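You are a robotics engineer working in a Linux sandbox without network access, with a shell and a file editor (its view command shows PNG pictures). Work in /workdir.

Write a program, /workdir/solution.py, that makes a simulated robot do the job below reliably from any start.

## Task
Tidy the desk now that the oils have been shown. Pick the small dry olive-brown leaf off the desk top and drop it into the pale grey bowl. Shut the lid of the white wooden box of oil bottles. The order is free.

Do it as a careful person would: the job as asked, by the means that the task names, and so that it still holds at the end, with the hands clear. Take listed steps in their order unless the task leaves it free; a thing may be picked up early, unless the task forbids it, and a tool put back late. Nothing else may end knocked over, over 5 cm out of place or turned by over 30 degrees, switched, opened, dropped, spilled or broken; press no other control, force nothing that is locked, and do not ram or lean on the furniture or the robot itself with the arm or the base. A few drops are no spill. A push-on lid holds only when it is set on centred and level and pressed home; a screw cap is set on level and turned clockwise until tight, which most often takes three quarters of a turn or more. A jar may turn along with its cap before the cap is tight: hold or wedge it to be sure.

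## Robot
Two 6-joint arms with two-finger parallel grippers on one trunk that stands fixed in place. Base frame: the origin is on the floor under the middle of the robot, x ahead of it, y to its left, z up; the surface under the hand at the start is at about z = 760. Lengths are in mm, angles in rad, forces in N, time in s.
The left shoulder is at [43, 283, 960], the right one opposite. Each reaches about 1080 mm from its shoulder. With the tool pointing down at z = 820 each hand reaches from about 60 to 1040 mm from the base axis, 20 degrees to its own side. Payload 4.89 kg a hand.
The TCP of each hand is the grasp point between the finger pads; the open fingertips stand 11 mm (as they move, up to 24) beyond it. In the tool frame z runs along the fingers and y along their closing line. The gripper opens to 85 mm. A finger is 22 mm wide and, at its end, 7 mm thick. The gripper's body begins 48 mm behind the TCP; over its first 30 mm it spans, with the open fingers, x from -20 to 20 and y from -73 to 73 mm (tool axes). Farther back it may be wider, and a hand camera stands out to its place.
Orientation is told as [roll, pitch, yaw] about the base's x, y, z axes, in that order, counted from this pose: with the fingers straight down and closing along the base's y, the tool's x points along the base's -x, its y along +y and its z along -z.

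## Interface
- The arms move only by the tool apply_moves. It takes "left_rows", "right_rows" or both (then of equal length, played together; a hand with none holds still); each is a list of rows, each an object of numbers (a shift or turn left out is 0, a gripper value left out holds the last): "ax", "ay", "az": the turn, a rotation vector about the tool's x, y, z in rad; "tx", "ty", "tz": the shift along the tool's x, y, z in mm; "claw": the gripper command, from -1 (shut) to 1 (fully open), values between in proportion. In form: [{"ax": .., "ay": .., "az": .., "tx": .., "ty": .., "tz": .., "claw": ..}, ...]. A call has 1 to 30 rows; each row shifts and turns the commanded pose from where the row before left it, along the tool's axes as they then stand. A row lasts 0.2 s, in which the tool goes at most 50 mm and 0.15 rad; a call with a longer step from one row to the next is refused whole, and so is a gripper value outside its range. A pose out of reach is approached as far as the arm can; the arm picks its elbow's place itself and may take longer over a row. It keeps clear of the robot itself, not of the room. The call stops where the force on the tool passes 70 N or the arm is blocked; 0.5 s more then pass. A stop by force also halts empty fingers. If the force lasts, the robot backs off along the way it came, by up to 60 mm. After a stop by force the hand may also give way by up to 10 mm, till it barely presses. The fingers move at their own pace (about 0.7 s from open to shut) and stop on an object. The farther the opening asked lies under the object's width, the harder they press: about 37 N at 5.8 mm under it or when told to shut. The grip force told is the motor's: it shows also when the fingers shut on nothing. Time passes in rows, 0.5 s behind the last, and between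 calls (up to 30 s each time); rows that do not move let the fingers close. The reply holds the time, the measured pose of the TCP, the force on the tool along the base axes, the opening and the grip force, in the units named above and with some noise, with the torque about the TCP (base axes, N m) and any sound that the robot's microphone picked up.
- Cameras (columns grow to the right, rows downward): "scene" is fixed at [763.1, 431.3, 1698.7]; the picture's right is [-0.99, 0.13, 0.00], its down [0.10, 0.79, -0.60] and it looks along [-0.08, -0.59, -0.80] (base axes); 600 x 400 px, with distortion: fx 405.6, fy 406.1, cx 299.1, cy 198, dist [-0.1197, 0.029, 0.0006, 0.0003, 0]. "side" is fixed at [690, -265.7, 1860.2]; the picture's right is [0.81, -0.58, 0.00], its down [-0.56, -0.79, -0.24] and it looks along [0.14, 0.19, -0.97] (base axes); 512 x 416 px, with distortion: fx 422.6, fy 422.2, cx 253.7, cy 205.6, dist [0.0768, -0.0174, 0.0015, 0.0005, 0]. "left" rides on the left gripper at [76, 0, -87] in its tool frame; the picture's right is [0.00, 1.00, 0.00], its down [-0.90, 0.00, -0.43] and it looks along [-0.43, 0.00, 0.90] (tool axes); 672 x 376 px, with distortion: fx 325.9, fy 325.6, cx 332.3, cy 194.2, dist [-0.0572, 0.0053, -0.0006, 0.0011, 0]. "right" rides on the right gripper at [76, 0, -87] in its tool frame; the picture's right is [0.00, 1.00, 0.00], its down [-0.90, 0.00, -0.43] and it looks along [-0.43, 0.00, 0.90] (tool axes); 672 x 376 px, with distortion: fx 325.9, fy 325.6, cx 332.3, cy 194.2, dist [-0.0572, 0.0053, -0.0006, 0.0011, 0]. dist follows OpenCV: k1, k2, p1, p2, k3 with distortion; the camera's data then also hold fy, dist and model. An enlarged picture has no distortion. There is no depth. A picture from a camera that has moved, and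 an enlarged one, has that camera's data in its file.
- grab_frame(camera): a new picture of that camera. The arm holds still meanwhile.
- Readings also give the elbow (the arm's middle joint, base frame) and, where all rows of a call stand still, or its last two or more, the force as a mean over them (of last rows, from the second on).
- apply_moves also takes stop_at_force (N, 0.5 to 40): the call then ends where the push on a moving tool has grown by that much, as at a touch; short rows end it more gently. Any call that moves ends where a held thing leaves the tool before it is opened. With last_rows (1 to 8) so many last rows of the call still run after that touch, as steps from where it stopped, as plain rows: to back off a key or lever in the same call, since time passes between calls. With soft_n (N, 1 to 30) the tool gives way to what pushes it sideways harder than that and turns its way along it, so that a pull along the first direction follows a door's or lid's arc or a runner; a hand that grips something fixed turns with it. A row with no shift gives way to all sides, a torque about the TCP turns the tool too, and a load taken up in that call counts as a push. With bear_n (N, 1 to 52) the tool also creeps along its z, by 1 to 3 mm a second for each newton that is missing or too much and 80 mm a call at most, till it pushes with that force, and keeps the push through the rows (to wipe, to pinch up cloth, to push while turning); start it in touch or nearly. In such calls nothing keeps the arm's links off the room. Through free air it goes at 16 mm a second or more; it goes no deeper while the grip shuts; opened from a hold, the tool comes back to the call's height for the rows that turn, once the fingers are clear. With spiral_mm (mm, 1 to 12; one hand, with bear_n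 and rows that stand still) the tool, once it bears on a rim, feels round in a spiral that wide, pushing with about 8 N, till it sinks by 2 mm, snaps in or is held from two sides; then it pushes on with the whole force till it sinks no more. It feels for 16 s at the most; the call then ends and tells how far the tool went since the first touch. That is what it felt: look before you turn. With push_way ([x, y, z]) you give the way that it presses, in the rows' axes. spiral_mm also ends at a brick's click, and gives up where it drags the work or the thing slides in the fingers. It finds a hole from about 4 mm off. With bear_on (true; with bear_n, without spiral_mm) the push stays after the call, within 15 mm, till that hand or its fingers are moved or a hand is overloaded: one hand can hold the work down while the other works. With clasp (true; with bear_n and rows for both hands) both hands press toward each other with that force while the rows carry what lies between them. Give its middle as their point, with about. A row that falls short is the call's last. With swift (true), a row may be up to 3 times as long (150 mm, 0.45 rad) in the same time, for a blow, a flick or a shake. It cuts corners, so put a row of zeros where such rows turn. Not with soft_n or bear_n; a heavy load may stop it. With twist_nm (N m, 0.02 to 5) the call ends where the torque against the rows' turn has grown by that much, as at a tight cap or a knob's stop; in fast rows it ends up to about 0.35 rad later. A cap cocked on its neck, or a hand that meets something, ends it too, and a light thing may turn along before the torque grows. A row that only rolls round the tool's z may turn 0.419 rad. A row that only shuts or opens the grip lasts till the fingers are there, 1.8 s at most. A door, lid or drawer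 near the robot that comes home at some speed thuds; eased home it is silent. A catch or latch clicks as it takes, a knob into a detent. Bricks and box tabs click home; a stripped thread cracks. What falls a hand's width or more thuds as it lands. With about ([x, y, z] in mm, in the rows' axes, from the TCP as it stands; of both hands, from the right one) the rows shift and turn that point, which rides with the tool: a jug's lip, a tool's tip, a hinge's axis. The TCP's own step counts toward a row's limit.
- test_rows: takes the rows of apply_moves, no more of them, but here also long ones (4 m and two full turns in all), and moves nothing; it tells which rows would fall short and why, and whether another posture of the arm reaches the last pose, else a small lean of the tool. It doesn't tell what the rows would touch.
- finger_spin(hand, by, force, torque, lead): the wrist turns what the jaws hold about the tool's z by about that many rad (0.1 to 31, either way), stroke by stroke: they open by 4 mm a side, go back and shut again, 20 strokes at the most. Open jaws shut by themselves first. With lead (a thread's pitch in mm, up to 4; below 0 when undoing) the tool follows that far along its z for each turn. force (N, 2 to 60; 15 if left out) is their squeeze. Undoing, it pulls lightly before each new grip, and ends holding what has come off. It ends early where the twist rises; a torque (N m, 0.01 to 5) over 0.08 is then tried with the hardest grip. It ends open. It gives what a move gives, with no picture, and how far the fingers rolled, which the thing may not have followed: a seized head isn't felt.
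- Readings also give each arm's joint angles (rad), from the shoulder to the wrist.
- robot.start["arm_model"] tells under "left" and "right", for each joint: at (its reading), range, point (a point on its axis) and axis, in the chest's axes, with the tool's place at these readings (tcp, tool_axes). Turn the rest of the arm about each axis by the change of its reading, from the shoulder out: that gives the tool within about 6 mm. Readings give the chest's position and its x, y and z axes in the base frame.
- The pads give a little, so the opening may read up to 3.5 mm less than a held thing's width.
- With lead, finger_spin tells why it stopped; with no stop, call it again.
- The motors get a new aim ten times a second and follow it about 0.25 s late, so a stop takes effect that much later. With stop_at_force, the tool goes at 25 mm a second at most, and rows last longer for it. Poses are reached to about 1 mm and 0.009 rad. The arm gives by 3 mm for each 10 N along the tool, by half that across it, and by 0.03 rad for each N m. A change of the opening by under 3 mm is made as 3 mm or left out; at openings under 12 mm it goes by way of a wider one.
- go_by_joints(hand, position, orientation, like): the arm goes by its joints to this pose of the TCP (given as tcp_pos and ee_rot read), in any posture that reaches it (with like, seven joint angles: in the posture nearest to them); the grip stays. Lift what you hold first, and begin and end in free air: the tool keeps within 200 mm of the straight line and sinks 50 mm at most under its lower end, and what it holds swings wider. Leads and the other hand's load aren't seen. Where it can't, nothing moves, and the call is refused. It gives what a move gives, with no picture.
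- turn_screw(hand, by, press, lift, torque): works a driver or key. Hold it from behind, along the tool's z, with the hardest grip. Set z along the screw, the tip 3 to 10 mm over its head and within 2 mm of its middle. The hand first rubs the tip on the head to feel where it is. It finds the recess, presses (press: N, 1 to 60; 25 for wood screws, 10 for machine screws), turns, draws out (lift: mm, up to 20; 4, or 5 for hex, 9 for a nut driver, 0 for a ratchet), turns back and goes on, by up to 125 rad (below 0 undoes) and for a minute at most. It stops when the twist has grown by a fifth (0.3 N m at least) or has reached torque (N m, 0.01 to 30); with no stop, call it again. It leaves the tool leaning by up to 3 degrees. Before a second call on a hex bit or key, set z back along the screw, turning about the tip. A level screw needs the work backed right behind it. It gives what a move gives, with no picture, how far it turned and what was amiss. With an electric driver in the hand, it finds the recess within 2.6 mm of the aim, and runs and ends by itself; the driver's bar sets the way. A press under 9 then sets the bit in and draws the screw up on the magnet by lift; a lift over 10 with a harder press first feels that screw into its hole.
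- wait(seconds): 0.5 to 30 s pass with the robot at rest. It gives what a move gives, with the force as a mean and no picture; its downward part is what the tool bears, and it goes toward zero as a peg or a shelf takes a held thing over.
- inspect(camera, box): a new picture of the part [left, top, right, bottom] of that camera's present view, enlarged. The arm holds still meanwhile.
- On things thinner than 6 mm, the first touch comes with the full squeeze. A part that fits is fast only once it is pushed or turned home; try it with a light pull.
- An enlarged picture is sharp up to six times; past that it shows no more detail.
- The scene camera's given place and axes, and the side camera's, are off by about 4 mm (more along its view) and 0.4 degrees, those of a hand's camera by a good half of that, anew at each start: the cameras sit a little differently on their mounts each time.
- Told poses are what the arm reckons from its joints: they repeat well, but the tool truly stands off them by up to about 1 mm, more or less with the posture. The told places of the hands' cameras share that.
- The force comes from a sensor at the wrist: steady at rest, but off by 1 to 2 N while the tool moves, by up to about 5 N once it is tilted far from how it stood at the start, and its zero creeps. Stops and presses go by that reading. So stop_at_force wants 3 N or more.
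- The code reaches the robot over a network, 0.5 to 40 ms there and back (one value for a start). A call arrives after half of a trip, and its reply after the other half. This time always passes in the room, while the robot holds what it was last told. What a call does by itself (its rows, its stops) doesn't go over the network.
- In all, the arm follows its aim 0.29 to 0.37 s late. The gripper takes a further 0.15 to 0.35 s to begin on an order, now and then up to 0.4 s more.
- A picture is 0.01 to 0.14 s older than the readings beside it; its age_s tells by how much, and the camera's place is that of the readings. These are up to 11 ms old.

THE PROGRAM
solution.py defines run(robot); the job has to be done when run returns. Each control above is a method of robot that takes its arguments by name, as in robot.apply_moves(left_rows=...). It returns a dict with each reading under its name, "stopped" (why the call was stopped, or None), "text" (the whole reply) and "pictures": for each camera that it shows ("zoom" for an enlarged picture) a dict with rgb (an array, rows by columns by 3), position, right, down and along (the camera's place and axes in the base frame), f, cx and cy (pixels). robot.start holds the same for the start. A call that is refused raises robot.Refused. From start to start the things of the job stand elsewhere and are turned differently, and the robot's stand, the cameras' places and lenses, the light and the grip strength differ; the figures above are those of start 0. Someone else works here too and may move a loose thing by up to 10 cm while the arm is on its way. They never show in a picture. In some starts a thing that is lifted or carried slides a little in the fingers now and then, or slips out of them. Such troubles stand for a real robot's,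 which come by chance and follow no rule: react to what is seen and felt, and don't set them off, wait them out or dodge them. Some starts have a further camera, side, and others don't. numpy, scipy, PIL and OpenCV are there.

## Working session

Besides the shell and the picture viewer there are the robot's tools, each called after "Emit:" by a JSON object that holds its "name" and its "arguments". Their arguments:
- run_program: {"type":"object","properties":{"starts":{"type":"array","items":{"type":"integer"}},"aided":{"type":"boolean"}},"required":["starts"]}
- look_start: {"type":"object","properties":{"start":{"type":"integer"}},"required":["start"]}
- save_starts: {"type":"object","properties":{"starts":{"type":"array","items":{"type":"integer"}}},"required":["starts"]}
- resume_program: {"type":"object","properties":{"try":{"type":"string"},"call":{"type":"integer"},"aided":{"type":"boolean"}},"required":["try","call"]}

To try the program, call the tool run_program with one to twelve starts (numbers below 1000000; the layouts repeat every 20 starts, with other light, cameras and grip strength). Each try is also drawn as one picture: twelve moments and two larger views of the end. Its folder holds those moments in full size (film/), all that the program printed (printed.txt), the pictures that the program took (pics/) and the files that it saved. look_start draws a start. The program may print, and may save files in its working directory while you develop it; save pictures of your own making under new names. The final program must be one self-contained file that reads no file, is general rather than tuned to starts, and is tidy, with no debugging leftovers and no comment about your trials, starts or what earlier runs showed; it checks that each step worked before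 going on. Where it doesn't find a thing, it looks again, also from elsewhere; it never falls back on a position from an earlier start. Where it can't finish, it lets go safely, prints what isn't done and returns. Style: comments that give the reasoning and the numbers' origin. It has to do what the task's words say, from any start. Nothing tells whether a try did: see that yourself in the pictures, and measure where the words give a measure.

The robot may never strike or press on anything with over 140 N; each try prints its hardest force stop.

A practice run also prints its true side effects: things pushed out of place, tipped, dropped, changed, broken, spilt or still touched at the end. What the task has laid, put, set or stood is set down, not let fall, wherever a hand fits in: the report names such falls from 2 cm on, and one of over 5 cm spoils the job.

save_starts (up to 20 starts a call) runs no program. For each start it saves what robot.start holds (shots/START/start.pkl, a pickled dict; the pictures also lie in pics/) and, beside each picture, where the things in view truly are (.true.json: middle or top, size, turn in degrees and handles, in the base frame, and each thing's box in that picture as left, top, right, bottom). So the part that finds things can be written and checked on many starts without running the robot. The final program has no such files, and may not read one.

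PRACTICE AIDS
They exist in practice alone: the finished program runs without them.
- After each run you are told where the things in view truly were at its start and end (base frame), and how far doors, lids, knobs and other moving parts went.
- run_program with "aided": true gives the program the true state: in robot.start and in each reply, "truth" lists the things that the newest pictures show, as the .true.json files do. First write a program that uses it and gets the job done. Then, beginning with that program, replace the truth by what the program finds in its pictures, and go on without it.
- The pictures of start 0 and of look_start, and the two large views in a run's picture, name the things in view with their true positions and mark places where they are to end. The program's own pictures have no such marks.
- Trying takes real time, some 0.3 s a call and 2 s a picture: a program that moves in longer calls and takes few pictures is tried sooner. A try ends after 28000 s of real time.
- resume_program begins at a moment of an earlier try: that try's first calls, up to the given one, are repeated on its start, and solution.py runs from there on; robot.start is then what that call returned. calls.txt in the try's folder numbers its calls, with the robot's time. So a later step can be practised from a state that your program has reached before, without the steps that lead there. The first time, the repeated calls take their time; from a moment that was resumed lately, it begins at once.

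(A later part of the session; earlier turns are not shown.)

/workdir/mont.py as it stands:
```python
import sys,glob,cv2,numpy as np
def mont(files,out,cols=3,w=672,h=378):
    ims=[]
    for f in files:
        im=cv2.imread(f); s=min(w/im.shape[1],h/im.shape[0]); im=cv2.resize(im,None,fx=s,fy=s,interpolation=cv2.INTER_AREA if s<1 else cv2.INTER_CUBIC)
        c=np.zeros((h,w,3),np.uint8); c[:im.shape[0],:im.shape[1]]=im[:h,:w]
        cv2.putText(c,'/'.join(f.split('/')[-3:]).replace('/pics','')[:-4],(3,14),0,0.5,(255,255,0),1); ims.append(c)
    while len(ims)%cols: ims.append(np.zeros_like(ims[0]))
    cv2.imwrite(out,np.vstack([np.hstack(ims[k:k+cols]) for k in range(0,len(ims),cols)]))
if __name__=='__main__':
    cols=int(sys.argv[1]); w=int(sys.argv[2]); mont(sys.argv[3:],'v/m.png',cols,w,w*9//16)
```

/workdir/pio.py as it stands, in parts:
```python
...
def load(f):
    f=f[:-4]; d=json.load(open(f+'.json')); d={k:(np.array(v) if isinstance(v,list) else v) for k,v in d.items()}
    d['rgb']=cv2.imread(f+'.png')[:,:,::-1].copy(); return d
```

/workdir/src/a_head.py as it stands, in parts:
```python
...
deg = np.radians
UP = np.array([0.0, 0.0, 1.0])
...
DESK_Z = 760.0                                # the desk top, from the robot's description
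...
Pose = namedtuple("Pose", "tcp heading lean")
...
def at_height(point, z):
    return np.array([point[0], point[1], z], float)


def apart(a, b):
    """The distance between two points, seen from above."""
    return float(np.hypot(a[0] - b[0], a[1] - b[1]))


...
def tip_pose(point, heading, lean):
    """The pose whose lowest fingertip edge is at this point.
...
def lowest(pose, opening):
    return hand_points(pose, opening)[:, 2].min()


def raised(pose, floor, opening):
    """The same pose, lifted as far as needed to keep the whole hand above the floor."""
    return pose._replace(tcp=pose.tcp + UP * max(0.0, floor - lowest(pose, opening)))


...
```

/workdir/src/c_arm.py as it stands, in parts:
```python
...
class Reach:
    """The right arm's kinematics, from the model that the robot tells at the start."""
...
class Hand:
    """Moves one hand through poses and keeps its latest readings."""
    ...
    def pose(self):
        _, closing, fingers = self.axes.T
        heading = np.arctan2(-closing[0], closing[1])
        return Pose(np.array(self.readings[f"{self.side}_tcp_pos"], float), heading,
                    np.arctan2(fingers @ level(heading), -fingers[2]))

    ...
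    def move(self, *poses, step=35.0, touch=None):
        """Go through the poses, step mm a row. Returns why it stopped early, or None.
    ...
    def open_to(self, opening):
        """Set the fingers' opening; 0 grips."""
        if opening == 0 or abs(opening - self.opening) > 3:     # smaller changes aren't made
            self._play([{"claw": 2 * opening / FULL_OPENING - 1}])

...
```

Emit:
{"name": "run_program", "arguments": {"starts": [21,37,27,55,50,53], "aided": true}}

```text
start 21: the program ran to its end; ended at 80 s after 51 calls; force stops 0; side effects: none; picture: runs/011_start21/film.png
truly, at the start (base frame, mm): dry leaf middle [982.0, -185.0, 762.0], turned 10.0 degrees; slop bowl middle [803.0, -208.0, 794.0], turned 107.0 degrees; oil box lid middle [921.0, 140.0, 883.0], turned to 86.1 degrees (shut 0.0, open 108.0); taro plant middle [786.0, 272.0, 957.0], turned -45.0 degrees; shaker lid middle [680.0, 188.0, 830.0], turned -35.0 degrees; fish food shaker middle [680.0, 188.0, 797.0], turned -35.0 degrees; fish bowl middle [806.0, 268.0, 839.0], turned -45.0 degrees
truly, at the end (base frame, mm): dry leaf middle [821.0, -217.0, 770.0], turned -132.0 degrees; slop bowl middle [803.0, -208.0, 794.0], turned 107.0 degrees; oil box lid middle [900.0, 71.0, 838.0], turned to -0.0 degrees (shut 0.0, open 108.0); bottle cap middle [891.0, 35.0, 816.0], turned 10.0 degrees; bottle cap middle [922.0, 24.0, 816.0], turned -17.0 degrees; bottle cap middle [859.0, 49.0, 816.0], turned 15.0 degrees; oil bottle middle [859.0, 49.0, 793.0], turned 15.0 degrees; bottle cap middle [899.0, 71.0, 816.0], turned -39.0 degrees; bottle cap middle [869.0, 80.0, 816.0], turned 3.0 degrees; bottle cap middle [932.0, 61.0, 816.0], turned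 -4.0 degrees; oil box middle [900.0, 71.0, 791.0], turned -17.0 degrees; ctrl key middle [1088.0, -121.0, 771.0], slid to -0.0 (shut 0.0, open 2.0); bottle cap middle [880.0, 111.0, 816.0], turned 0.0 degrees; bottle cap middle [912.0, 106.0, 816.0], turned 19.0 degrees; fn key middle [1106.0, -140.0, 771.0], slid to -0.0 (shut 0.0, open 2.0); bottle cap middle [945.0, 97.0, 816.0], turned 27.0 degrees
truly, parts that move: oil box lid turns from 0 (shut) to 108 (open) degrees: 86.1 at the start, -0 to 86.1 on the way, -0 at the end; ctrl key slides from 0 (shut) to 2 (open) mm: -0 at the start, -0 to -0 on the way, -0 at the end; fn key slides from 0 (shut) to 2 (open) mm: -0 at the start, -0 to -0 on the way, -0 at the end; alt key slides from 0 (shut) to 2 (open) mm: -0 at the start, -0 to -0 on the way, -0 at the end; shift key slides from 0 (shut) to 2 (open) mm: -0 at the start, -0 to -0 on the way, -0 at the end; letter z key slides from 0 (shut) to 2 (open) mm: -0 at the start, -0 to -0 on the way, -0 at the end; caps key slides from 0 (shut) to 2 (open) mm: -0 at the start, -0 to -0 on the way, -0 at the end; letter x key slides from 0 (shut) to 2 (open) mm: -0 at the start, -0 to -0 on the way, -0 at the end
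box yaw -17 lid 97 err [-2. -1.] lid 11
grip at [ 979. -185.] hd 8 lean 10 askew 0 gap 19
   at [ 983. -184.  792.] t 49.2 w 0.0
tidy_leaf, attempt 1: the hand was stopped: stopped in row 2 (right hand): the held thing left the tool; the commanded pose is now the measured one
grip at [ 980. -190.] hd 7 lean 10 askew 15 gap 19
   at [ 798. -210.  888.] t 70.0 w 0.0
tidy_leaf, attempt 2: the hand was stopped: stopped in row 7 (right hand): the held thing left the tool; the commanded pose is now the measured one
The lid is shut.
The leaf lies in the bowl.

start 37: the program ran to its end; ended at 401 s after 293 calls; force stops 0; side effects: none; picture: runs/011_start37/film.png
truly, at the start (base frame, mm): dry leaf middle [919.0, -125.0, 762.0], turned -168.0 degrees; slop bowl middle [993.0, -461.0, 794.0], turned -69.0 degrees; oil box lid middle [850.0, 140.0, 883.0], turned to 86.1 degrees (shut 0.0, open 108.0); taro plant middle [715.0, 272.0, 957.0], turned -45.0 degrees; shaker lid middle [609.0, 188.0, 830.0], turned -35.0 degrees; fish food shaker middle [609.0, 188.0, 797.0], turned -35.0 degrees; fish bowl middle [735.0, 268.0, 839.0], turned -45.0 degrees; bottle cap middle [788.0, 49.0, 816.0], turned 15.0 degrees; bottle cap middle [799.0, 80.0, 816.0], turned 3.0 degrees; bottle cap middle [809.0, 111.0, 816.0], turned 0.0 degrees; lamp button middle [906.0, 331.0, 1180.0], slid to -0.0 (shut 0.0, open 3.0); bottle cap middle [828.0, 71.0, 816.0], turned -39.0 degrees; oil bottle middle [788.0, 49.0, 793.0], turned 15.0 degrees; bottle cap middle [820.0, 35.0, 816.0], turned 10.0 degrees; bottle cap middle [841.0, 106.0, 816.0], turned 19.0 degrees; oil bottle middle [828.0, 71.0, 793.0], turned -39.0 degrees
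truly, at the end (base frame, mm): slop bowl middle [993.0, -461.0, 794.0], turned -69.0 degrees; oil box lid middle [829.0, 71.0, 838.0], turned to -0.0 degrees (shut 0.0, open 108.0); taro plant middle [715.0, 272.0, 957.0], turned -45.0 degrees; shaker lid middle [609.0, 188.0, 830.0], turned -35.0 degrees; fish food shaker middle [609.0, 188.0, 797.0], turned -35.0 degrees
truly, parts that move: oil box lid turns from 0 (shut) to 108 (open) degrees: 86.1 at the start, -0 to 86.1 on the way, -0 at the end; lamp button slides from 0 (shut) to 3 (open) mm: -0 at the start, -0 to -0 on the way, -0 at the end; ctrl key slides from 0 (shut) to 2 (open) mm: -0 at the start, -0 to -0 on the way, -0 at the end; fn key slides from 0 (shut) to 2 (open) mm: -0 at the start, -0 to -0 on the way, -0 at the end; shift key slides from 0 (shut) to 2 (open) mm: -0 at the start, -0 to -0 on the way, -0 at the end; alt key slides from 0 (shut) to 2 (open) mm: -0 at the start, -0 to -0 on the way, -0 at the end; caps key slides from 0 (shut) to 2 (open) mm: -0 at the start, -0 to -0 on the way, -0 at the end; letter z key slides from 0 (shut) to 2 (open) mm: -0 at the start, -0 to -0 on the way, -0 at the end
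box yaw -17 lid 85 err [-0. -2.] lid -1
grip at [ 916. -128.] hd 10 lean 5 askew 0 gap 64
tidy_leaf, attempt 1: the leaf or the bowl has been moved
grip at [ 938. -196.] hd 13 lean 5 askew 0 gap 128
   at [ 966. -351.  891.] t 71.3 w 0.0
tidy_leaf, attempt 2: the hand was stopped: stopped in row 7 (right hand): the held thing left the tool; the commanded pose is now the measured one
tidy_leaf, attempt 3: the leaf is nowhere to be seen
tidy_leaf, attempt 4: the leaf is nowhere to be seen
tidy_leaf, attempt 5: the leaf is nowhere to be seen
tidy_leaf, attempt 6: the leaf is nowhere to be seen
tidy_leaf, attempt 7: the leaf is nowhere to be seen
tidy_leaf, attempt 8: the leaf is nowhere to be seen
tidy_leaf, attempt 9: the leaf is nowhere to be seen
tidy_leaf, attempt 10: the leaf is nowhere to be seen
tidy_leaf, attempt 11: the leaf is nowhere to be seen
tidy_leaf, attempt 12: the leaf is nowhere to be seen
The lid is shut.
NOT DONE: the leaf isn't in the bowl.

start 27: the program ran to its end; ended at 411 s after 304 calls; force stops 0; side effects: none; picture: runs/011_start27/film.png
truly, at the start (base frame, mm): dry leaf middle [676.0, 69.0, 762.0], turned 47.0 degrees; slop bowl middle [669.0, -124.0, 794.0], turned 88.0 degrees; oil box lid middle [815.0, 175.0, 883.0], turned to 86.2 degrees (shut 0.0, open 108.0); taro plant middle [680.0, 307.0, 957.0], turned -45.0 degrees; shaker lid middle [574.0, 223.0, 830.0], turned -35.0 degrees; fish food shaker middle [574.0, 223.0, 797.0], turned -35.0 degrees; fish bowl middle [700.0, 303.0, 839.0], turned -45.0 degrees; bottle cap middle [753.0, 84.0, 816.0], turned 15.0 degrees; table easel middle [527.0, 721.0, 1065.0], turned -67.0 degrees; bottle cap middle [785.0, 70.0, 816.0], turned 10.0 degrees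; bottle cap middle [763.0, 115.0, 816.0], turned 3.0 degrees; oil bottle middle [753.0, 84.0, 793.0], turned 15.0 degrees; bottle cap middle [816.0, 59.0, 816.0], turned -17.0 degrees
truly, at the end (base frame, mm): dry leaf middle [600.0, 2.0, 766.0], turned 22.0 degrees; slop bowl middle [669.0, -124.0, 794.0], turned 88.0 degrees; oil box lid middle [794.0, 106.0, 838.0], turned to -0.0 degrees (shut 0.0, open 108.0); taro plant middle [680.0, 307.0, 957.0], turned -45.0 degrees; shaker lid middle [574.0, 223.0, 830.0], turned -35.0 degrees; fish food shaker middle [574.0, 223.0, 797.0], turned -35.0 degrees; table easel middle [527.0, 721.0, 1065.0], turned -67.0 degrees; fish bowl middle [700.0, 303.0, 839.0], turned -45.0 degrees
truly, parts that move: oil box lid turns from 0 (shut) to 108 (open) degrees: 86.2 at the start, -0 to 86.2 on the way, -0 at the end; left desk drawer slides from 0 (shut) to 330 (open) mm: 0 at the start, 0 to 0 on the way, 0 at the end; ctrl key slides from 0 (shut) to 2 (open) mm: -0 at the start, -0 to -0 on the way, -0 at the end; fn key slides from 0 (shut) to 2 (open) mm: -0 at the start, -0 to -0 on the way, -0 at the end; alt key slides from 0 (shut) to 2 (open) mm: -0 at the start, -0 to -0 on the way, -0 at the end; shift key slides from 0 (shut) to 2 (open) mm: -0 at the start, -0 to -0 on the way, -0 at the end; letter z key slides from 0 (shut) to 2 (open) mm: -0 at the start, -0 to -0 on the way, -0 at the end; letter x key slides from 0 (shut) to 2 (open) mm: -0 at the start, -0 to -0 on the way, -0 at the end
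box yaw -17 lid 85 err [-2.  1.] lid -1
grip at [675.  71.] hd 29 lean 5 askew -15 gap 20
   at [667. -34. 888.] t 51.7 w 0.0
tidy_leaf, attempt 1: the hand was stopped: stopped in row 5 (right hand): the held thing left the tool; the commanded pose is now the measured one
tidy_leaf, attempt 2: the leaf is nowhere to be seen
tidy_leaf, attempt 3: the leaf is nowhere to be seen
tidy_leaf, attempt 4: the leaf is nowhere to be seen
tidy_leaf, attempt 5: the leaf is nowhere to be seen
tidy_leaf, attempt 6: the leaf is nowhere to be seen
tidy_leaf, attempt 7: the leaf is nowhere to be seen
tidy_leaf, attempt 8: the leaf is nowhere to be seen
tidy_leaf, attempt 9: the leaf is nowhere to be seen
tidy_leaf, attempt 10: the leaf is nowhere to be seen
tidy_leaf, attempt 11: the leaf is nowhere to be seen
tidy_leaf, attempt 12: the leaf is nowhere to be seen
The lid is shut.
NOT DONE: the leaf isn't in the bowl.

start 55: the program ran to its end; ended at 138 s after 80 calls; force stops 0; side effects: none; picture: runs/011_start55/film.png
truly, at the start (base frame, mm): dry leaf middle [890.0, -30.0, 762.0], turned 146.0 degrees; slop bowl middle [842.0, -298.0, 794.0], turned -71.0 degrees; oil box lid middle [886.0, 175.0, 883.0], turned to 86.1 degrees (shut 0.0, open 108.0); taro plant middle [751.0, 307.0, 957.0], turned -45.0 degrees; shaker lid middle [645.0, 223.0, 830.0], turned -35.0 degrees; fish food shaker middle [645.0, 223.0, 797.0], turned -35.0 degrees; fish bowl middle [771.0, 303.0, 839.0], turned -45.0 degrees
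truly, at the end (base frame, mm): dry leaf middle [838.0, -300.0, 770.0], turned -157.0 degrees; slop bowl middle [842.0, -298.0, 794.0], turned -71.0 degrees; oil box lid middle [865.0, 106.0, 838.0], turned to -0.0 degrees (shut 0.0, open 108.0); ctrl key middle [1052.0, -86.0, 771.0], slid to -0.0 (shut 0.0, open 2.0); fn key middle [1071.0, -105.0, 771.0], slid to -0.0 (shut 0.0, open 2.0); alt key middle [1088.0, -123.0, 771.0], slid to -0.0 (shut 0.0, open 2.0); shift key middle [1074.0, -79.0, 771.0], slid to -0.0 (shut 0.0, open 2.0); letter z key middle [1097.0, -103.0, 771.0], slid to -0.0 (shut 0.0, open 2.0); space key middle [1141.0, -177.0, 771.0], slid to -0.0 (shut 0.0, open 2.0); letter x key middle [1111.0, -117.0, 771.0], slid to -0.0 (shut 0.0, open 2.0); letter c key middle [1124.0, -130.0, 771.0], slid to -0.0 (shut 0.0, open 2.0); letter v key middle [1137.0, -144.0, 771.0], slid to -0.0 (shut 0.0, open 2.0); taro plant middle [751.0, 307.0, 957.0], turned -45.0 degrees; letter b key middle [1150.0, -158.0, 771.0], slid to -0.0 (shut 0.0, open 2.0); caps key middle [1085.0, -61.0, 771.0], slid to -0.0 (shut 0.0, open 2.0); bottle cap middle [887.0, 59.0, 816.0], turned -17.0 degrees
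truly, parts that move: oil box lid turns from 0 (shut) to 108 (open) degrees: 86.1 at the start, -0 to 86.1 on the way, -0 at the end; ctrl key slides from 0 (shut) to 2 (open) mm: -0 at the start, -0 to -0 on the way, -0 at the end; shift key slides from 0 (shut) to 2 (open) mm: -0 at the start, -0 to -0 on the way, -0 at the end; fn key slides from 0 (shut) to 2 (open) mm: -0 at the start, -0 to -0 on the way, -0 at the end; caps key slides from 0 (shut) to 2 (open) mm: -0 at the start, -0 to -0 on the way, -0 at the end; tab key slides from 0 (shut) to 2 (open) mm: -0 at the start, -0 to -0 on the way, -0 at the end; alt key slides from 0 (shut) to 2 (open) mm: -0 at the start, -0 to -0 on the way, -0 at the end; letter z key slides from 0 (shut) to 2 (open) mm: -0 at the start, -0 to -0 on the way, -0 at the end
box yaw -17 lid 87 err [-1. -4.] lid 1
grip at [888. -32.] hd 69 lean 5 askew -75 gap 32
   at [879. -79. 890.] t 56.5 w 0.0
tidy_leaf, attempt 1: the hand was stopped: stopped in row 2 (right hand): the held thing left the tool; the commanded pose is now the measured one
grip at [1004.   -6.] hd 44 lean 35 askew 75 gap 32
   at [997.  -9. 792.] t 78.5 w 0.0
tidy_leaf, attempt 2: the hand was stopped: stopped in row 2 (right hand): the held thing left the tool; the commanded pose is now the measured one
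grip at [996.   6.] hd 50 lean 35 askew 90 gap 24
tidy_leaf, attempt 3: the leaf or the bowl has been moved
grip at [988. -46.] hd -7 lean 30 askew 30 gap 27
The lid is shut.
The leaf lies in the bowl.

start 50: the program ran to its end; ended at 127 s after 77 calls; force stops 0; side effects: none; picture: runs/011_start50/film.png
truly, at the start (base frame, mm): dry leaf middle [675.0, -41.0, 762.0], turned 16.0 degrees; slop bowl middle [712.0, -180.0, 794.0], turned 32.0 degrees; oil box lid middle [886.0, 104.0, 883.0], turned to 86.1 degrees (shut 0.0, open 108.0); taro plant middle [751.0, 236.0, 957.0], turned -45.0 degrees; shaker lid middle [645.0, 152.0, 830.0], turned -35.0 degrees; fish food shaker middle [645.0, 152.0, 797.0], turned -35.0 degrees; fish bowl middle [771.0, 232.0, 839.0], turned -45.0 degrees; framed flower print middle [576.0, 642.0, 1097.0], turned -67.0 degrees
truly, at the end (base frame, mm): dry leaf middle [705.0, -183.0, 770.0], turned -160.0 degrees; slop bowl middle [712.0, -180.0, 794.0], turned 32.0 degrees; oil box lid middle [865.0, 36.0, 838.0], turned to -0.0 degrees (shut 0.0, open 108.0); bottle cap middle [824.0, 13.0, 816.0], turned 15.0 degrees; bottle cap middle [855.0, -1.0, 816.0], turned 10.0 degrees; bottle cap middle [887.0, -12.0, 816.0], turned -17.0 degrees; bottle cap middle [834.0, 44.0, 816.0], turned 3.0 degrees; bottle cap middle [863.0, 35.0, 816.0], turned -39.0 degrees; left desk drawer middle [687.0, -103.0, 666.0], slid to 0.0 (shut 0.0, open 330.0); bottle cap middle [897.0, 25.0, 816.0], turned -4.0 degrees; oil box middle [865.0, 36.0, 791.0], turned -17.0 degrees; bottle cap middle [845.0, 75.0, 816.0], turned 0.0 degrees; oil bottle middle [897.0, 25.0, 793.0], turned -4.0 degrees;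 bottle cap middle [877.0, 70.0, 816.0], turned 19.0 degrees; bottle cap middle [909.0, 61.0, 816.0], turned 27.0 degrees; oil bottle middle [877.0, 70.0, 793.0], turned 19.0 degrees
truly, parts that move: oil box lid turns from 0 (shut) to 108 (open) degrees: 86.1 at the start, -0 to 86.1 on the way, -0 at the end; left desk drawer slides from 0 (shut) to 330 (open) mm: 0 at the start, 0 to 0 on the way, 0 at the end
box yaw -17 lid 85 err [-3. -1.] lid -1
grip at [671. -42.] hd -1 lean 40 askew -15 gap 21
tidy_leaf, attempt 1: the fingers shut on nothing
grip at [728. -75.] hd 79 lean -15 askew 60 gap 21
tidy_leaf, attempt 2: the fingers shut on nothing
grip at [736. -64.] hd 43 lean -5 askew 15 gap 10
tidy_leaf, attempt 3: the fingers shut on nothing
grip at [733. -56.] hd 73 lean 5 askew 30 gap 30
The lid is shut.
The leaf lies in the bowl.

start 53: the program ran to its end; ended at 63 s after 38 calls; force stops 0; side effects: none; picture: runs/011_start53/film.png
truly, at the start (base frame, mm): dry leaf middle [736.0, 43.0, 762.0], turned 96.0 degrees; slop bowl middle [768.0, -168.0, 794.0], turned 149.0 degrees; oil box lid middle [886.0, 175.0, 883.0], turned to 86.1 degrees (shut 0.0, open 108.0); taro plant middle [751.0, 307.0, 957.0], turned -45.0 degrees; shaker lid middle [645.0, 223.0, 830.0], turned -35.0 degrees; fish food shaker middle [645.0, 223.0, 797.0], turned -35.0 degrees; fish bowl middle [771.0, 303.0, 839.0], turned -45.0 degrees
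truly, at the end (base frame, mm): dry leaf middle [767.0, -169.0, 770.0], turned 20.0 degrees; slop bowl middle [768.0, -168.0, 794.0], turned 148.0 degrees; oil box lid middle [865.0, 106.0, 838.0], turned to -0.0 degrees (shut 0.0, open 108.0); bottle cap middle [855.0, 70.0, 816.0], turned 10.0 degrees; bottle cap middle [887.0, 59.0, 816.0], turned -17.0 degrees; bottle cap middle [824.0, 84.0, 816.0], turned 15.0 degrees; oil bottle middle [855.0, 70.0, 793.0], turned 10.0 degrees; bottle cap middle [863.0, 106.0, 816.0], turned -39.0 degrees; bottle cap middle [834.0, 115.0, 816.0], turned 3.0 degrees; bottle cap middle [897.0, 96.0, 816.0], turned -4.0 degrees; oil bottle middle [863.0, 106.0, 793.0], turned -39.0 degrees; left desk drawer middle [687.0, -32.0, 666.0], slid to 0.0 (shut 0.0, open 330.0); oil box middle [865.0, 106.0, 791.0], turned -17.0 degrees; ctrl key middle [1052.0, -86.0, 771.0], slid to -0.0 (shut 0.0, open 2.0); bottle cap middle [845.0, 146.0, 816.0], turned 0.0 degrees; bottle cap middle [877.0, 141.0, 816.0], turned 19.0 degrees
truly, parts that move: oil box lid turns from 0 (shut) to 108 (open) degrees: 86.1 at the start, -0 to 86.1 on the way, -0 at the end; left desk drawer slides from 0 (shut) to 330 (open) mm: 0 at the start, 0 to 0 on the way, 0 at the end; ctrl key slides from 0 (shut) to 2 (open) mm: -0 at the start, -0 to -0 on the way, -0 at the end; fn key slides from 0 (shut) to 2 (open) mm: -0 at the start, -0 to -0 on the way, -0 at the end
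box yaw -17 lid 87 err [-1. -2.] lid 1
grip at [736.  43.] hd 63 lean 0 askew -30 gap 24
The lid is shut.
The leaf lies in the bowl.
```

```bash
cd /workdir && python3 - <<'E'
import json,glob
for r in('011_start37','011_start27','011_start55','011_start50','011_start21'):
    L=json.load(open(f'runs/{r}/log.json')); F=[f for f in sorted(glob.glob(f'runs/{r}/pics/*right.png')) if '/000_' not in f]
    print(r,len(L),len(F)); last=None
    for l,f in list(zip(L,F))[:26]:
        d=l['dry leaf']; s=(d['centre'],d['yaw'],d['tilt'])
        if s!=last: print('  ',f[-13:-10],l['tag'],s)
        last=s
E
python3 mont.py 3 600 $(ls runs/011_start27/pics/*right.png | grep -v 000_ | sed -n 7,15p)
```

```text
011_start37 122 122
   006 measure_box ([919.0, -125.0, 762.0], -168.0, 0)
   034 pick ([940.0, -193.0, 762.0], -166.0, 0)
   056 leaf_close_up ([973.0, -386.0, 766.0], 165.0, 90)
011_start27 128 128
   005 measure_box ([676.0, 69.0, 762.0], 47.0, 0)
   040 leaf_close_up ([600.0, 2.0, 766.0], 22.0, 90)
011_start55 22 22
   005 measure_box ([890.0, -30.0, 762.0], 146.0, 0)
   040 leaf_close_up ([1003.0, -4.0, 762.0], 149.0, 0)
   059 leaf_close_up ([1000.0, 4.0, 762.0], 142.0, 0)
   070 pick ([991.0, -45.0, 762.0], 144.0, 0)
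   090 drop ([837.0, -299.0, 859.0], -165.0, 28)
   094 drop ([839.0, -298.0, 780.0], -165.0, 28)
   099 leaf_is_in_bowl ([838.0, -300.0, 770.0], -157.0, 0)
011_start50 19 19
   005 measure_box ([675.0, -41.0, 762.0], 16.0, 0)
   039 leaf_close_up ([733.0, -73.0, 762.0], -158.0, 0)
   056 leaf_close_up ([740.0, -63.0, 762.0], -151.0, 0)
   072 leaf_close_up ([736.0, -54.0, 762.0], -134.0, 0)
   086 drop ([703.0, -182.0, 866.0], -159.0, 5)
   090 drop ([706.0, -183.0, 786.0], -159.0, 5)
   096 leaf_is_in_bowl ([705.0, -183.0, 770.0], -160.0, 0)
011_start21 14 14
   005 measure_box ([982.0, -185.0, 762.0], 10.0, 0)
   038 leaf_close_up ([982.0, -190.0, 762.0], -6.0, 0)
   056 leaf_close_up ([821.0, -217.0, 770.0], -132.0, 0)
```

View /workdir/v/m.png

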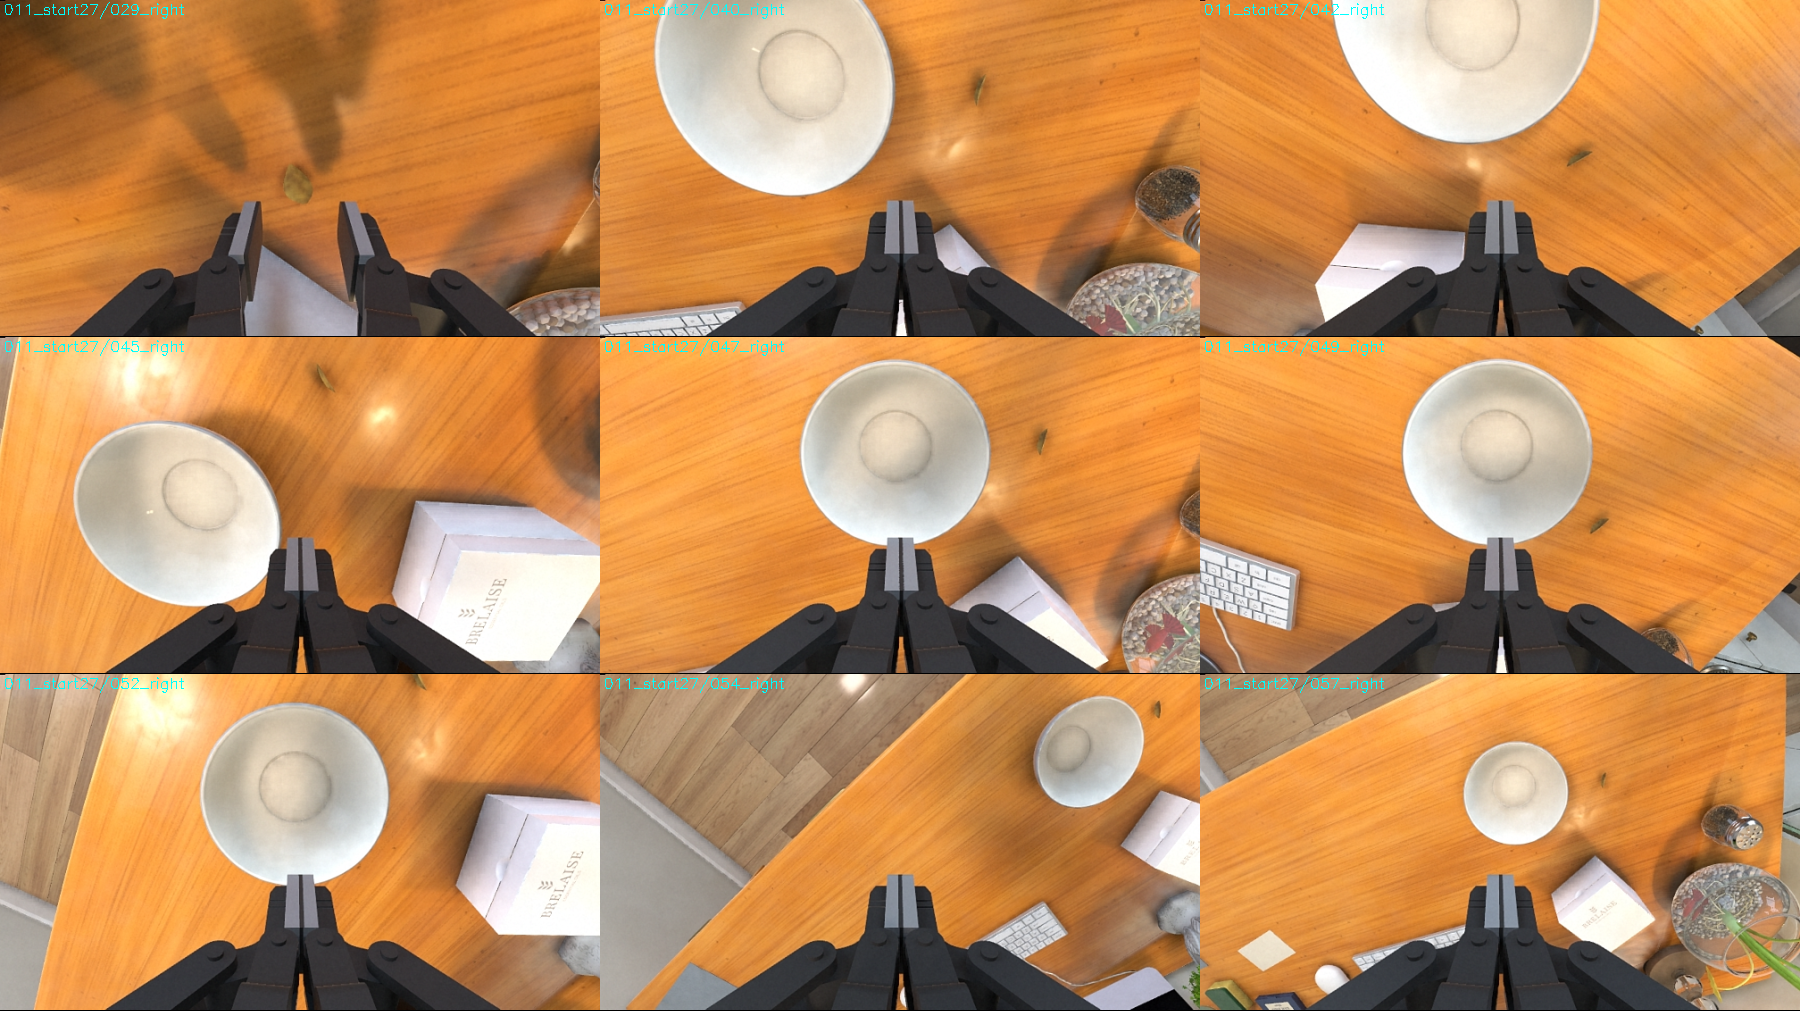

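```bash
cd /workdir && cat src/d_carry.py; for r in runs/009*; do echo $r; cut -c1-160 $r/printed.txt | head -30; done; python3 mont.py 3 600 $(ls runs/011_start50/pics/*right.png | grep -v 000_ | sed -n 6,17p)
```

```text
def run(robot):
    R=Reach(robot.start); H=Hand(robot,'right')
    def leaf():
        for t in H.readings['truth']:
            if t['name']=='dry leaf': return t
    H.open_to(34); H.move(Pose(np.array([600,-100,1000.]),0,0))
    for k,(op,lean) in enumerate([(0,0),(9,0),(0,0),(9,0),(0,15),(9,15)]):
        lf=leaf()
        for _ in range(3):
            c=np.array(lf['centre']); hd=deg((lf['yaw']+90)%180-90)
            g=tip_pose(at_height(c,DESK_Z),hd,deg(lean))
            H.open_to(34); H.travel(raised(g,DESK_Z+12,34),870); lf=leaf()
            if apart(lf['centre'],c)<3: break
        H.move(g._replace(tcp=g.tcp-6*UP),touch=3,step=2); H.open_to(op)
        def rel(): return tuple(np.round((np.array(leaf()['centre'])-H.pose.tcp)@H.axes).astype(int).tolist()),leaf()['tilt'],H.opening
        out=[rel(),H.readings['right_gripper_force']]; t0=H.readings['time_s']
        up=raised(g,865,12)
        for p in [raised(g,790,12),up,up._replace(tcp=up.tcp+[-30,0,60],heading=hd+0.5),up,up._replace(tcp=up.tcp+[0,-40,30],lean=0.2),up]:
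            s=H.move(p,step=25); out.append(rel())
            if s: out.append('LEFT at %.1f'%(H.readings['time_s']-t0)); break
        else:
            H.move(raised(g,DESK_Z+2,12),step=15); H.open_to(34); H.move(up)
        print(op,lean,*out)
runs/009_start0
0 0 ((0, 0, 22), 0, 12.0) 37.1 ((0, 0, 23), 1, 12.0) ((-1, 0, 22), 0, 12.0) ((-1, 0, 22), 0, 12.0) ((0, 0, 23), 0, 12.0) ((0, 0, 23), 12, 12.0) ((-1, 0, 22), 1,
9 0 ((0, 0, 22), 0, 12.0) 17.0 ((0, 0, 22), 0, 12.0) ((0, 0, 23), 0, 12.0) ((0, 0, 23), 0, 12.0) ((0, 0, 22), 0, 12.0) ((0, 0, 23), 12, 12.0) ((-1, 0, 22), 0, 1
0 0 ((0, 0, 22), 0, 12.0) 36.8 ((0, 0, 22), 1, 12.0) ((0, 0, 22), 1, 12.0) ((0, 0, 22), 0, 12.0) ((0, 0, 60), 3, 11.6) ((6, 5, 129), 0, 0.0) LEFT at 6.7
9 0 ((1, 0, 22), 0, 12.0) 16.8 ((1, 0, 23), 0, 12.0) ((1, 0, 22), 0, 12.0) ((1, -1, 23), 0, 12.0) ((0, 0, 22), 0, 12.0) ((0, 0, 22), 11, 12.0) ((0, 1, 22), 0, 1
0 15 ((11, 0, 22), 0, 12.0) 36.2 ((10, 1, 22), 0, 12.0) ((11, 0, 23), 0, 12.0) ((10, 0, 23), 0, 12.0) ((11, 0, 22), 0, 12.0) ((11, 0, 22), 3, 12.0) ((10, 0, 22)
9 15 ((11, 0, 22), 0, 12.0) 17.3 ((10, 0, 23), 1, 12.0) ((10, 0, 23), 1, 12.0) ((41, -1, 133), 30, 6.8) ((47, -7, 183), 0, 6.4) LEFT at 4.6
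runs/009_start20
0 0 ((0, 0, 22), 1, 12.0) 36.4 ((-2, 0, 23), 1, 12.0) ((-1, 0, 22), 1, 12.0) ((-1, 1, 23), 1, 12.0) ((0, 0, 22), 0, 12.0) ((-1, 0, 22), 11, 12.0) ((-1, 0, 23), 
9 0 ((0, 0, 22), 0, 12.0) 16.8 ((0, 1, 23), 0, 12.0) ((-1, 0, 23), 0, 12.0) ((-1, 1, 22), 0, 12.0) ((0, 1, 23), 0, 12.0) ((-1, 0, 23), 12, 12.0) ((0, 0, 23), 0,
0 0 ((0, 1, 22), 0, 12.0) 36.7 ((0, 0, 23), 0, 12.0) ((0, 0, 23), 0, 12.0) ((0, 0, 23), 0, 12.0) ((0, 0, 23), 0, 12.0) ((0, 0, 23), 12, 12.0) ((0, 0, 23), 0, 12
9 0 ((1, 1, 22), 0, 12.0) 16.6 ((1, 1, 23), 0, 12.0) ((1, 1, 23), 0, 12.0) ((1, 0, 23), 0, 12.0) ((1, 0, 22), 0, 12.0) ((2, 0, 22), 12, 12.0) ((1, 0, 23), 0, 12
0 15 ((11, 0, 22), 1, 12.0) 37.1 ((11, 1, 23), 1, 12.0) ((11, 0, 23), 1, 12.0) ((11, 0, 23), 1, 12.0) ((11, 0, 22), 1, 12.0) ((11, 0, 23), 4, 12.0) ((11, 0, 22)
9 15 ((10, 0, 23), 0, 12.0) 17.6 ((10, 0, 23), 1, 12.0) ((10, 0, 23), 0, 12.0) ((10, 1, 23), 0, 12.0) ((11, 1, 22), 0, 12.0) ((10, 0, 23), 4, 12.0) ((10, 0, 23)
runs/009_start40
0 0 ((-1, 0, 22), 1, 12.0) 19.4 ((0, 1, 23), 1, 12.0) ((0, 0, 23), 1, 12.0) ((0, 0, 22), 1, 12.0) ((1, 0, 23), 1, 12.0) ((0, -1, 23), 11, 12.0) ((-1, 0, 22), 1,
9 0 ((0, 0, 22), 0, 12.0) 6.3 ((0, 0, 22), 0, 12.0) ((0, 0, 22), 0, 12.0) ((-1, -1, 22), 0, 12.0) ((0, -1, 23), 0, 12.0) ((-1, 0, 22), 12, 12.0) ((0, 0, 22), 0,
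0 0 ((0, 0, 22), 0, 12.0) 19.8 ((0, 0, 23), 1, 12.0) ((1, 0, 23), 1, 12.0) ((1, 0, 22), 0, 12.0) ((0, 0, 22), 0, 12.0) ((0, 0, 23), 11, 12.0) ((1, 0, 22), 1, 12
9 0 ((-1, 0, 22), 0, 12.0) 5.9 ((-1, -1, 23), 0, 12.0) ((-1, 0, 22), 0, 12.0) ((-1, 0, 23), 0, 12.0) ((-1, 0, 23), 0, 12.0) ((-1, 0, 23), 11, 12.0) ((-1, 0, 23)
0 15 ((11, 0, 22), 0, 12.0) 20.0 ((10, 1, 23), 1, 12.0) ((11, 0, 23), 0, 12.0) ((10, 0, 22), 0, 12.0) ((10, -1, 22), 0, 12.0) ((10, 0, 22), 3, 12.0) ((10, 0, 22
9 15 ((11, 0, 22), 0, 12.0) 6.8 ((11, 0, 23), 1, 12.0) ((11, 0, 22), 0, 12.0) ((11, 0, 22), 0, 12.0) ((11, 0, 23), 0, 12.0) ((10, 0, 23), 3, 12.0) ((11, 0, 22),
```

View /workdir/v/m.png

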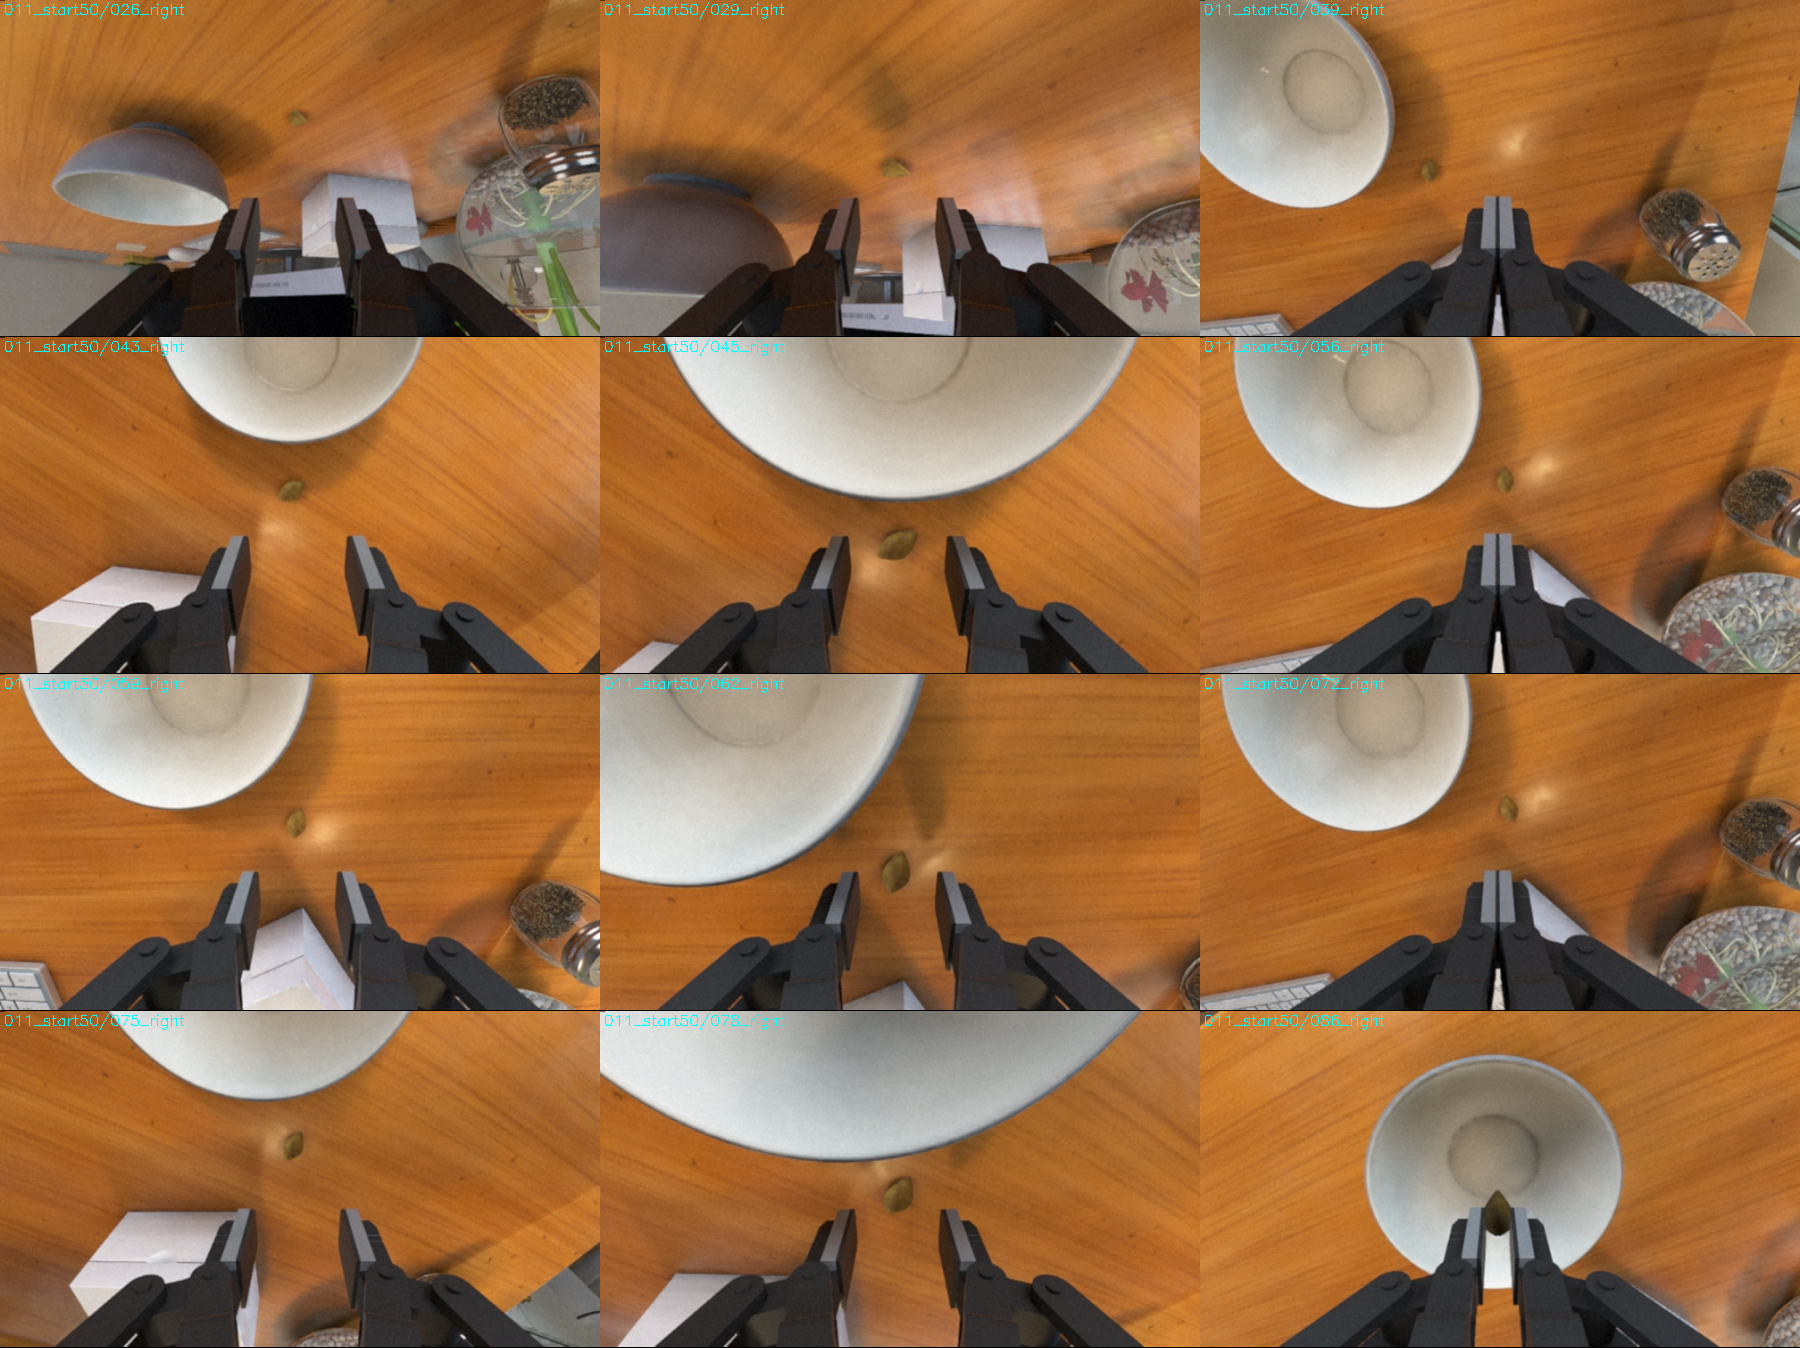

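```bash
cd /workdir && cat > src/x_grip.py <<'E'

def run(robot):
    R=Reach(robot.start); H=Hand(robot,'right'); rng=np.random.default_rng(1)
    def leaf():
        for t in H.readings['truth']:
            if t['name']=='dry leaf': return t
    H.open_to(34); H.move(Pose(np.array([620,-100,950.]),0,0))
    home=np.array([720,-150,760.])
    for lean,askew,press in CONF:
        for _ in range(3):
            lf=leaf(); c=np.array(lf['centre']); hd=deg((lf['yaw']+askew+90)%180-90)
            op=22+np.hypot(24*np.sin(deg(askew)),12*np.cos(deg(askew)))
            g=tip_pose(at_height(c,DESK_Z)+np.r_[rng.normal(0,1.5,2),0],hd,deg(lean))
            H.open_to(op); H.move(raised(H.pose,790,op),raised(g,790,op),raised(g,768,op))
            if apart(leaf()['centre'],c)<3: break
        s=H.move(g._replace(tcp=g.tcp-6*UP),touch=3,step=2)
        h0=lowest(H.pose,op)-760; f0=H.readings['right_contact_force'][2]
        if press: H.move(H.pose._replace(tcp=H.pose.tcp-press*UP))
        h1=lowest(H.pose,op)-760; f1=H.readings['right_contact_force'][2]
        H.open_to(0); w=H.opening; f2=H.readings['right_contact_force'][2]; h2=lowest(H.pose,op)-760
        H.move(raised(H.pose,770,12),step=5); H.move(raised(H.pose,790,12),step=15); w2=H.opening; l2=leaf()
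        print(lean,askew,press,'tilt',lf['tilt'],'| h %.1f %.1f %.1f f %.0f %.0f %.0f'%(h0,h1,h2,f0,f1,f2),'w',w,w2,'OK' if l2['centre'][2]>780 else 'FAIL moved %.0f'%apart(l2['centre'],c),'t',l2['tilt'])
        if w2>1:
            d=tip_pose(home,deg(rng.uniform(-40,40)),deg(lean))
            H.move(raised(d,790,12),raised(d,763,12),step=20)
        H.open_to(max(w2,12)+16)
E
cat src/a_head.py src/c_arm.py src/x_grip.py > solution.py; cat >> solution.py <<'E'
CONF=[(l,a,p) for l,a in((0,0),(0,30),(0,60),(0,90),(5,15),(-5,15),(10,0),(-15,60),(20,0),(35,15),(35,75)) for p in(0,2)]
E
```

```text
(no output)
```

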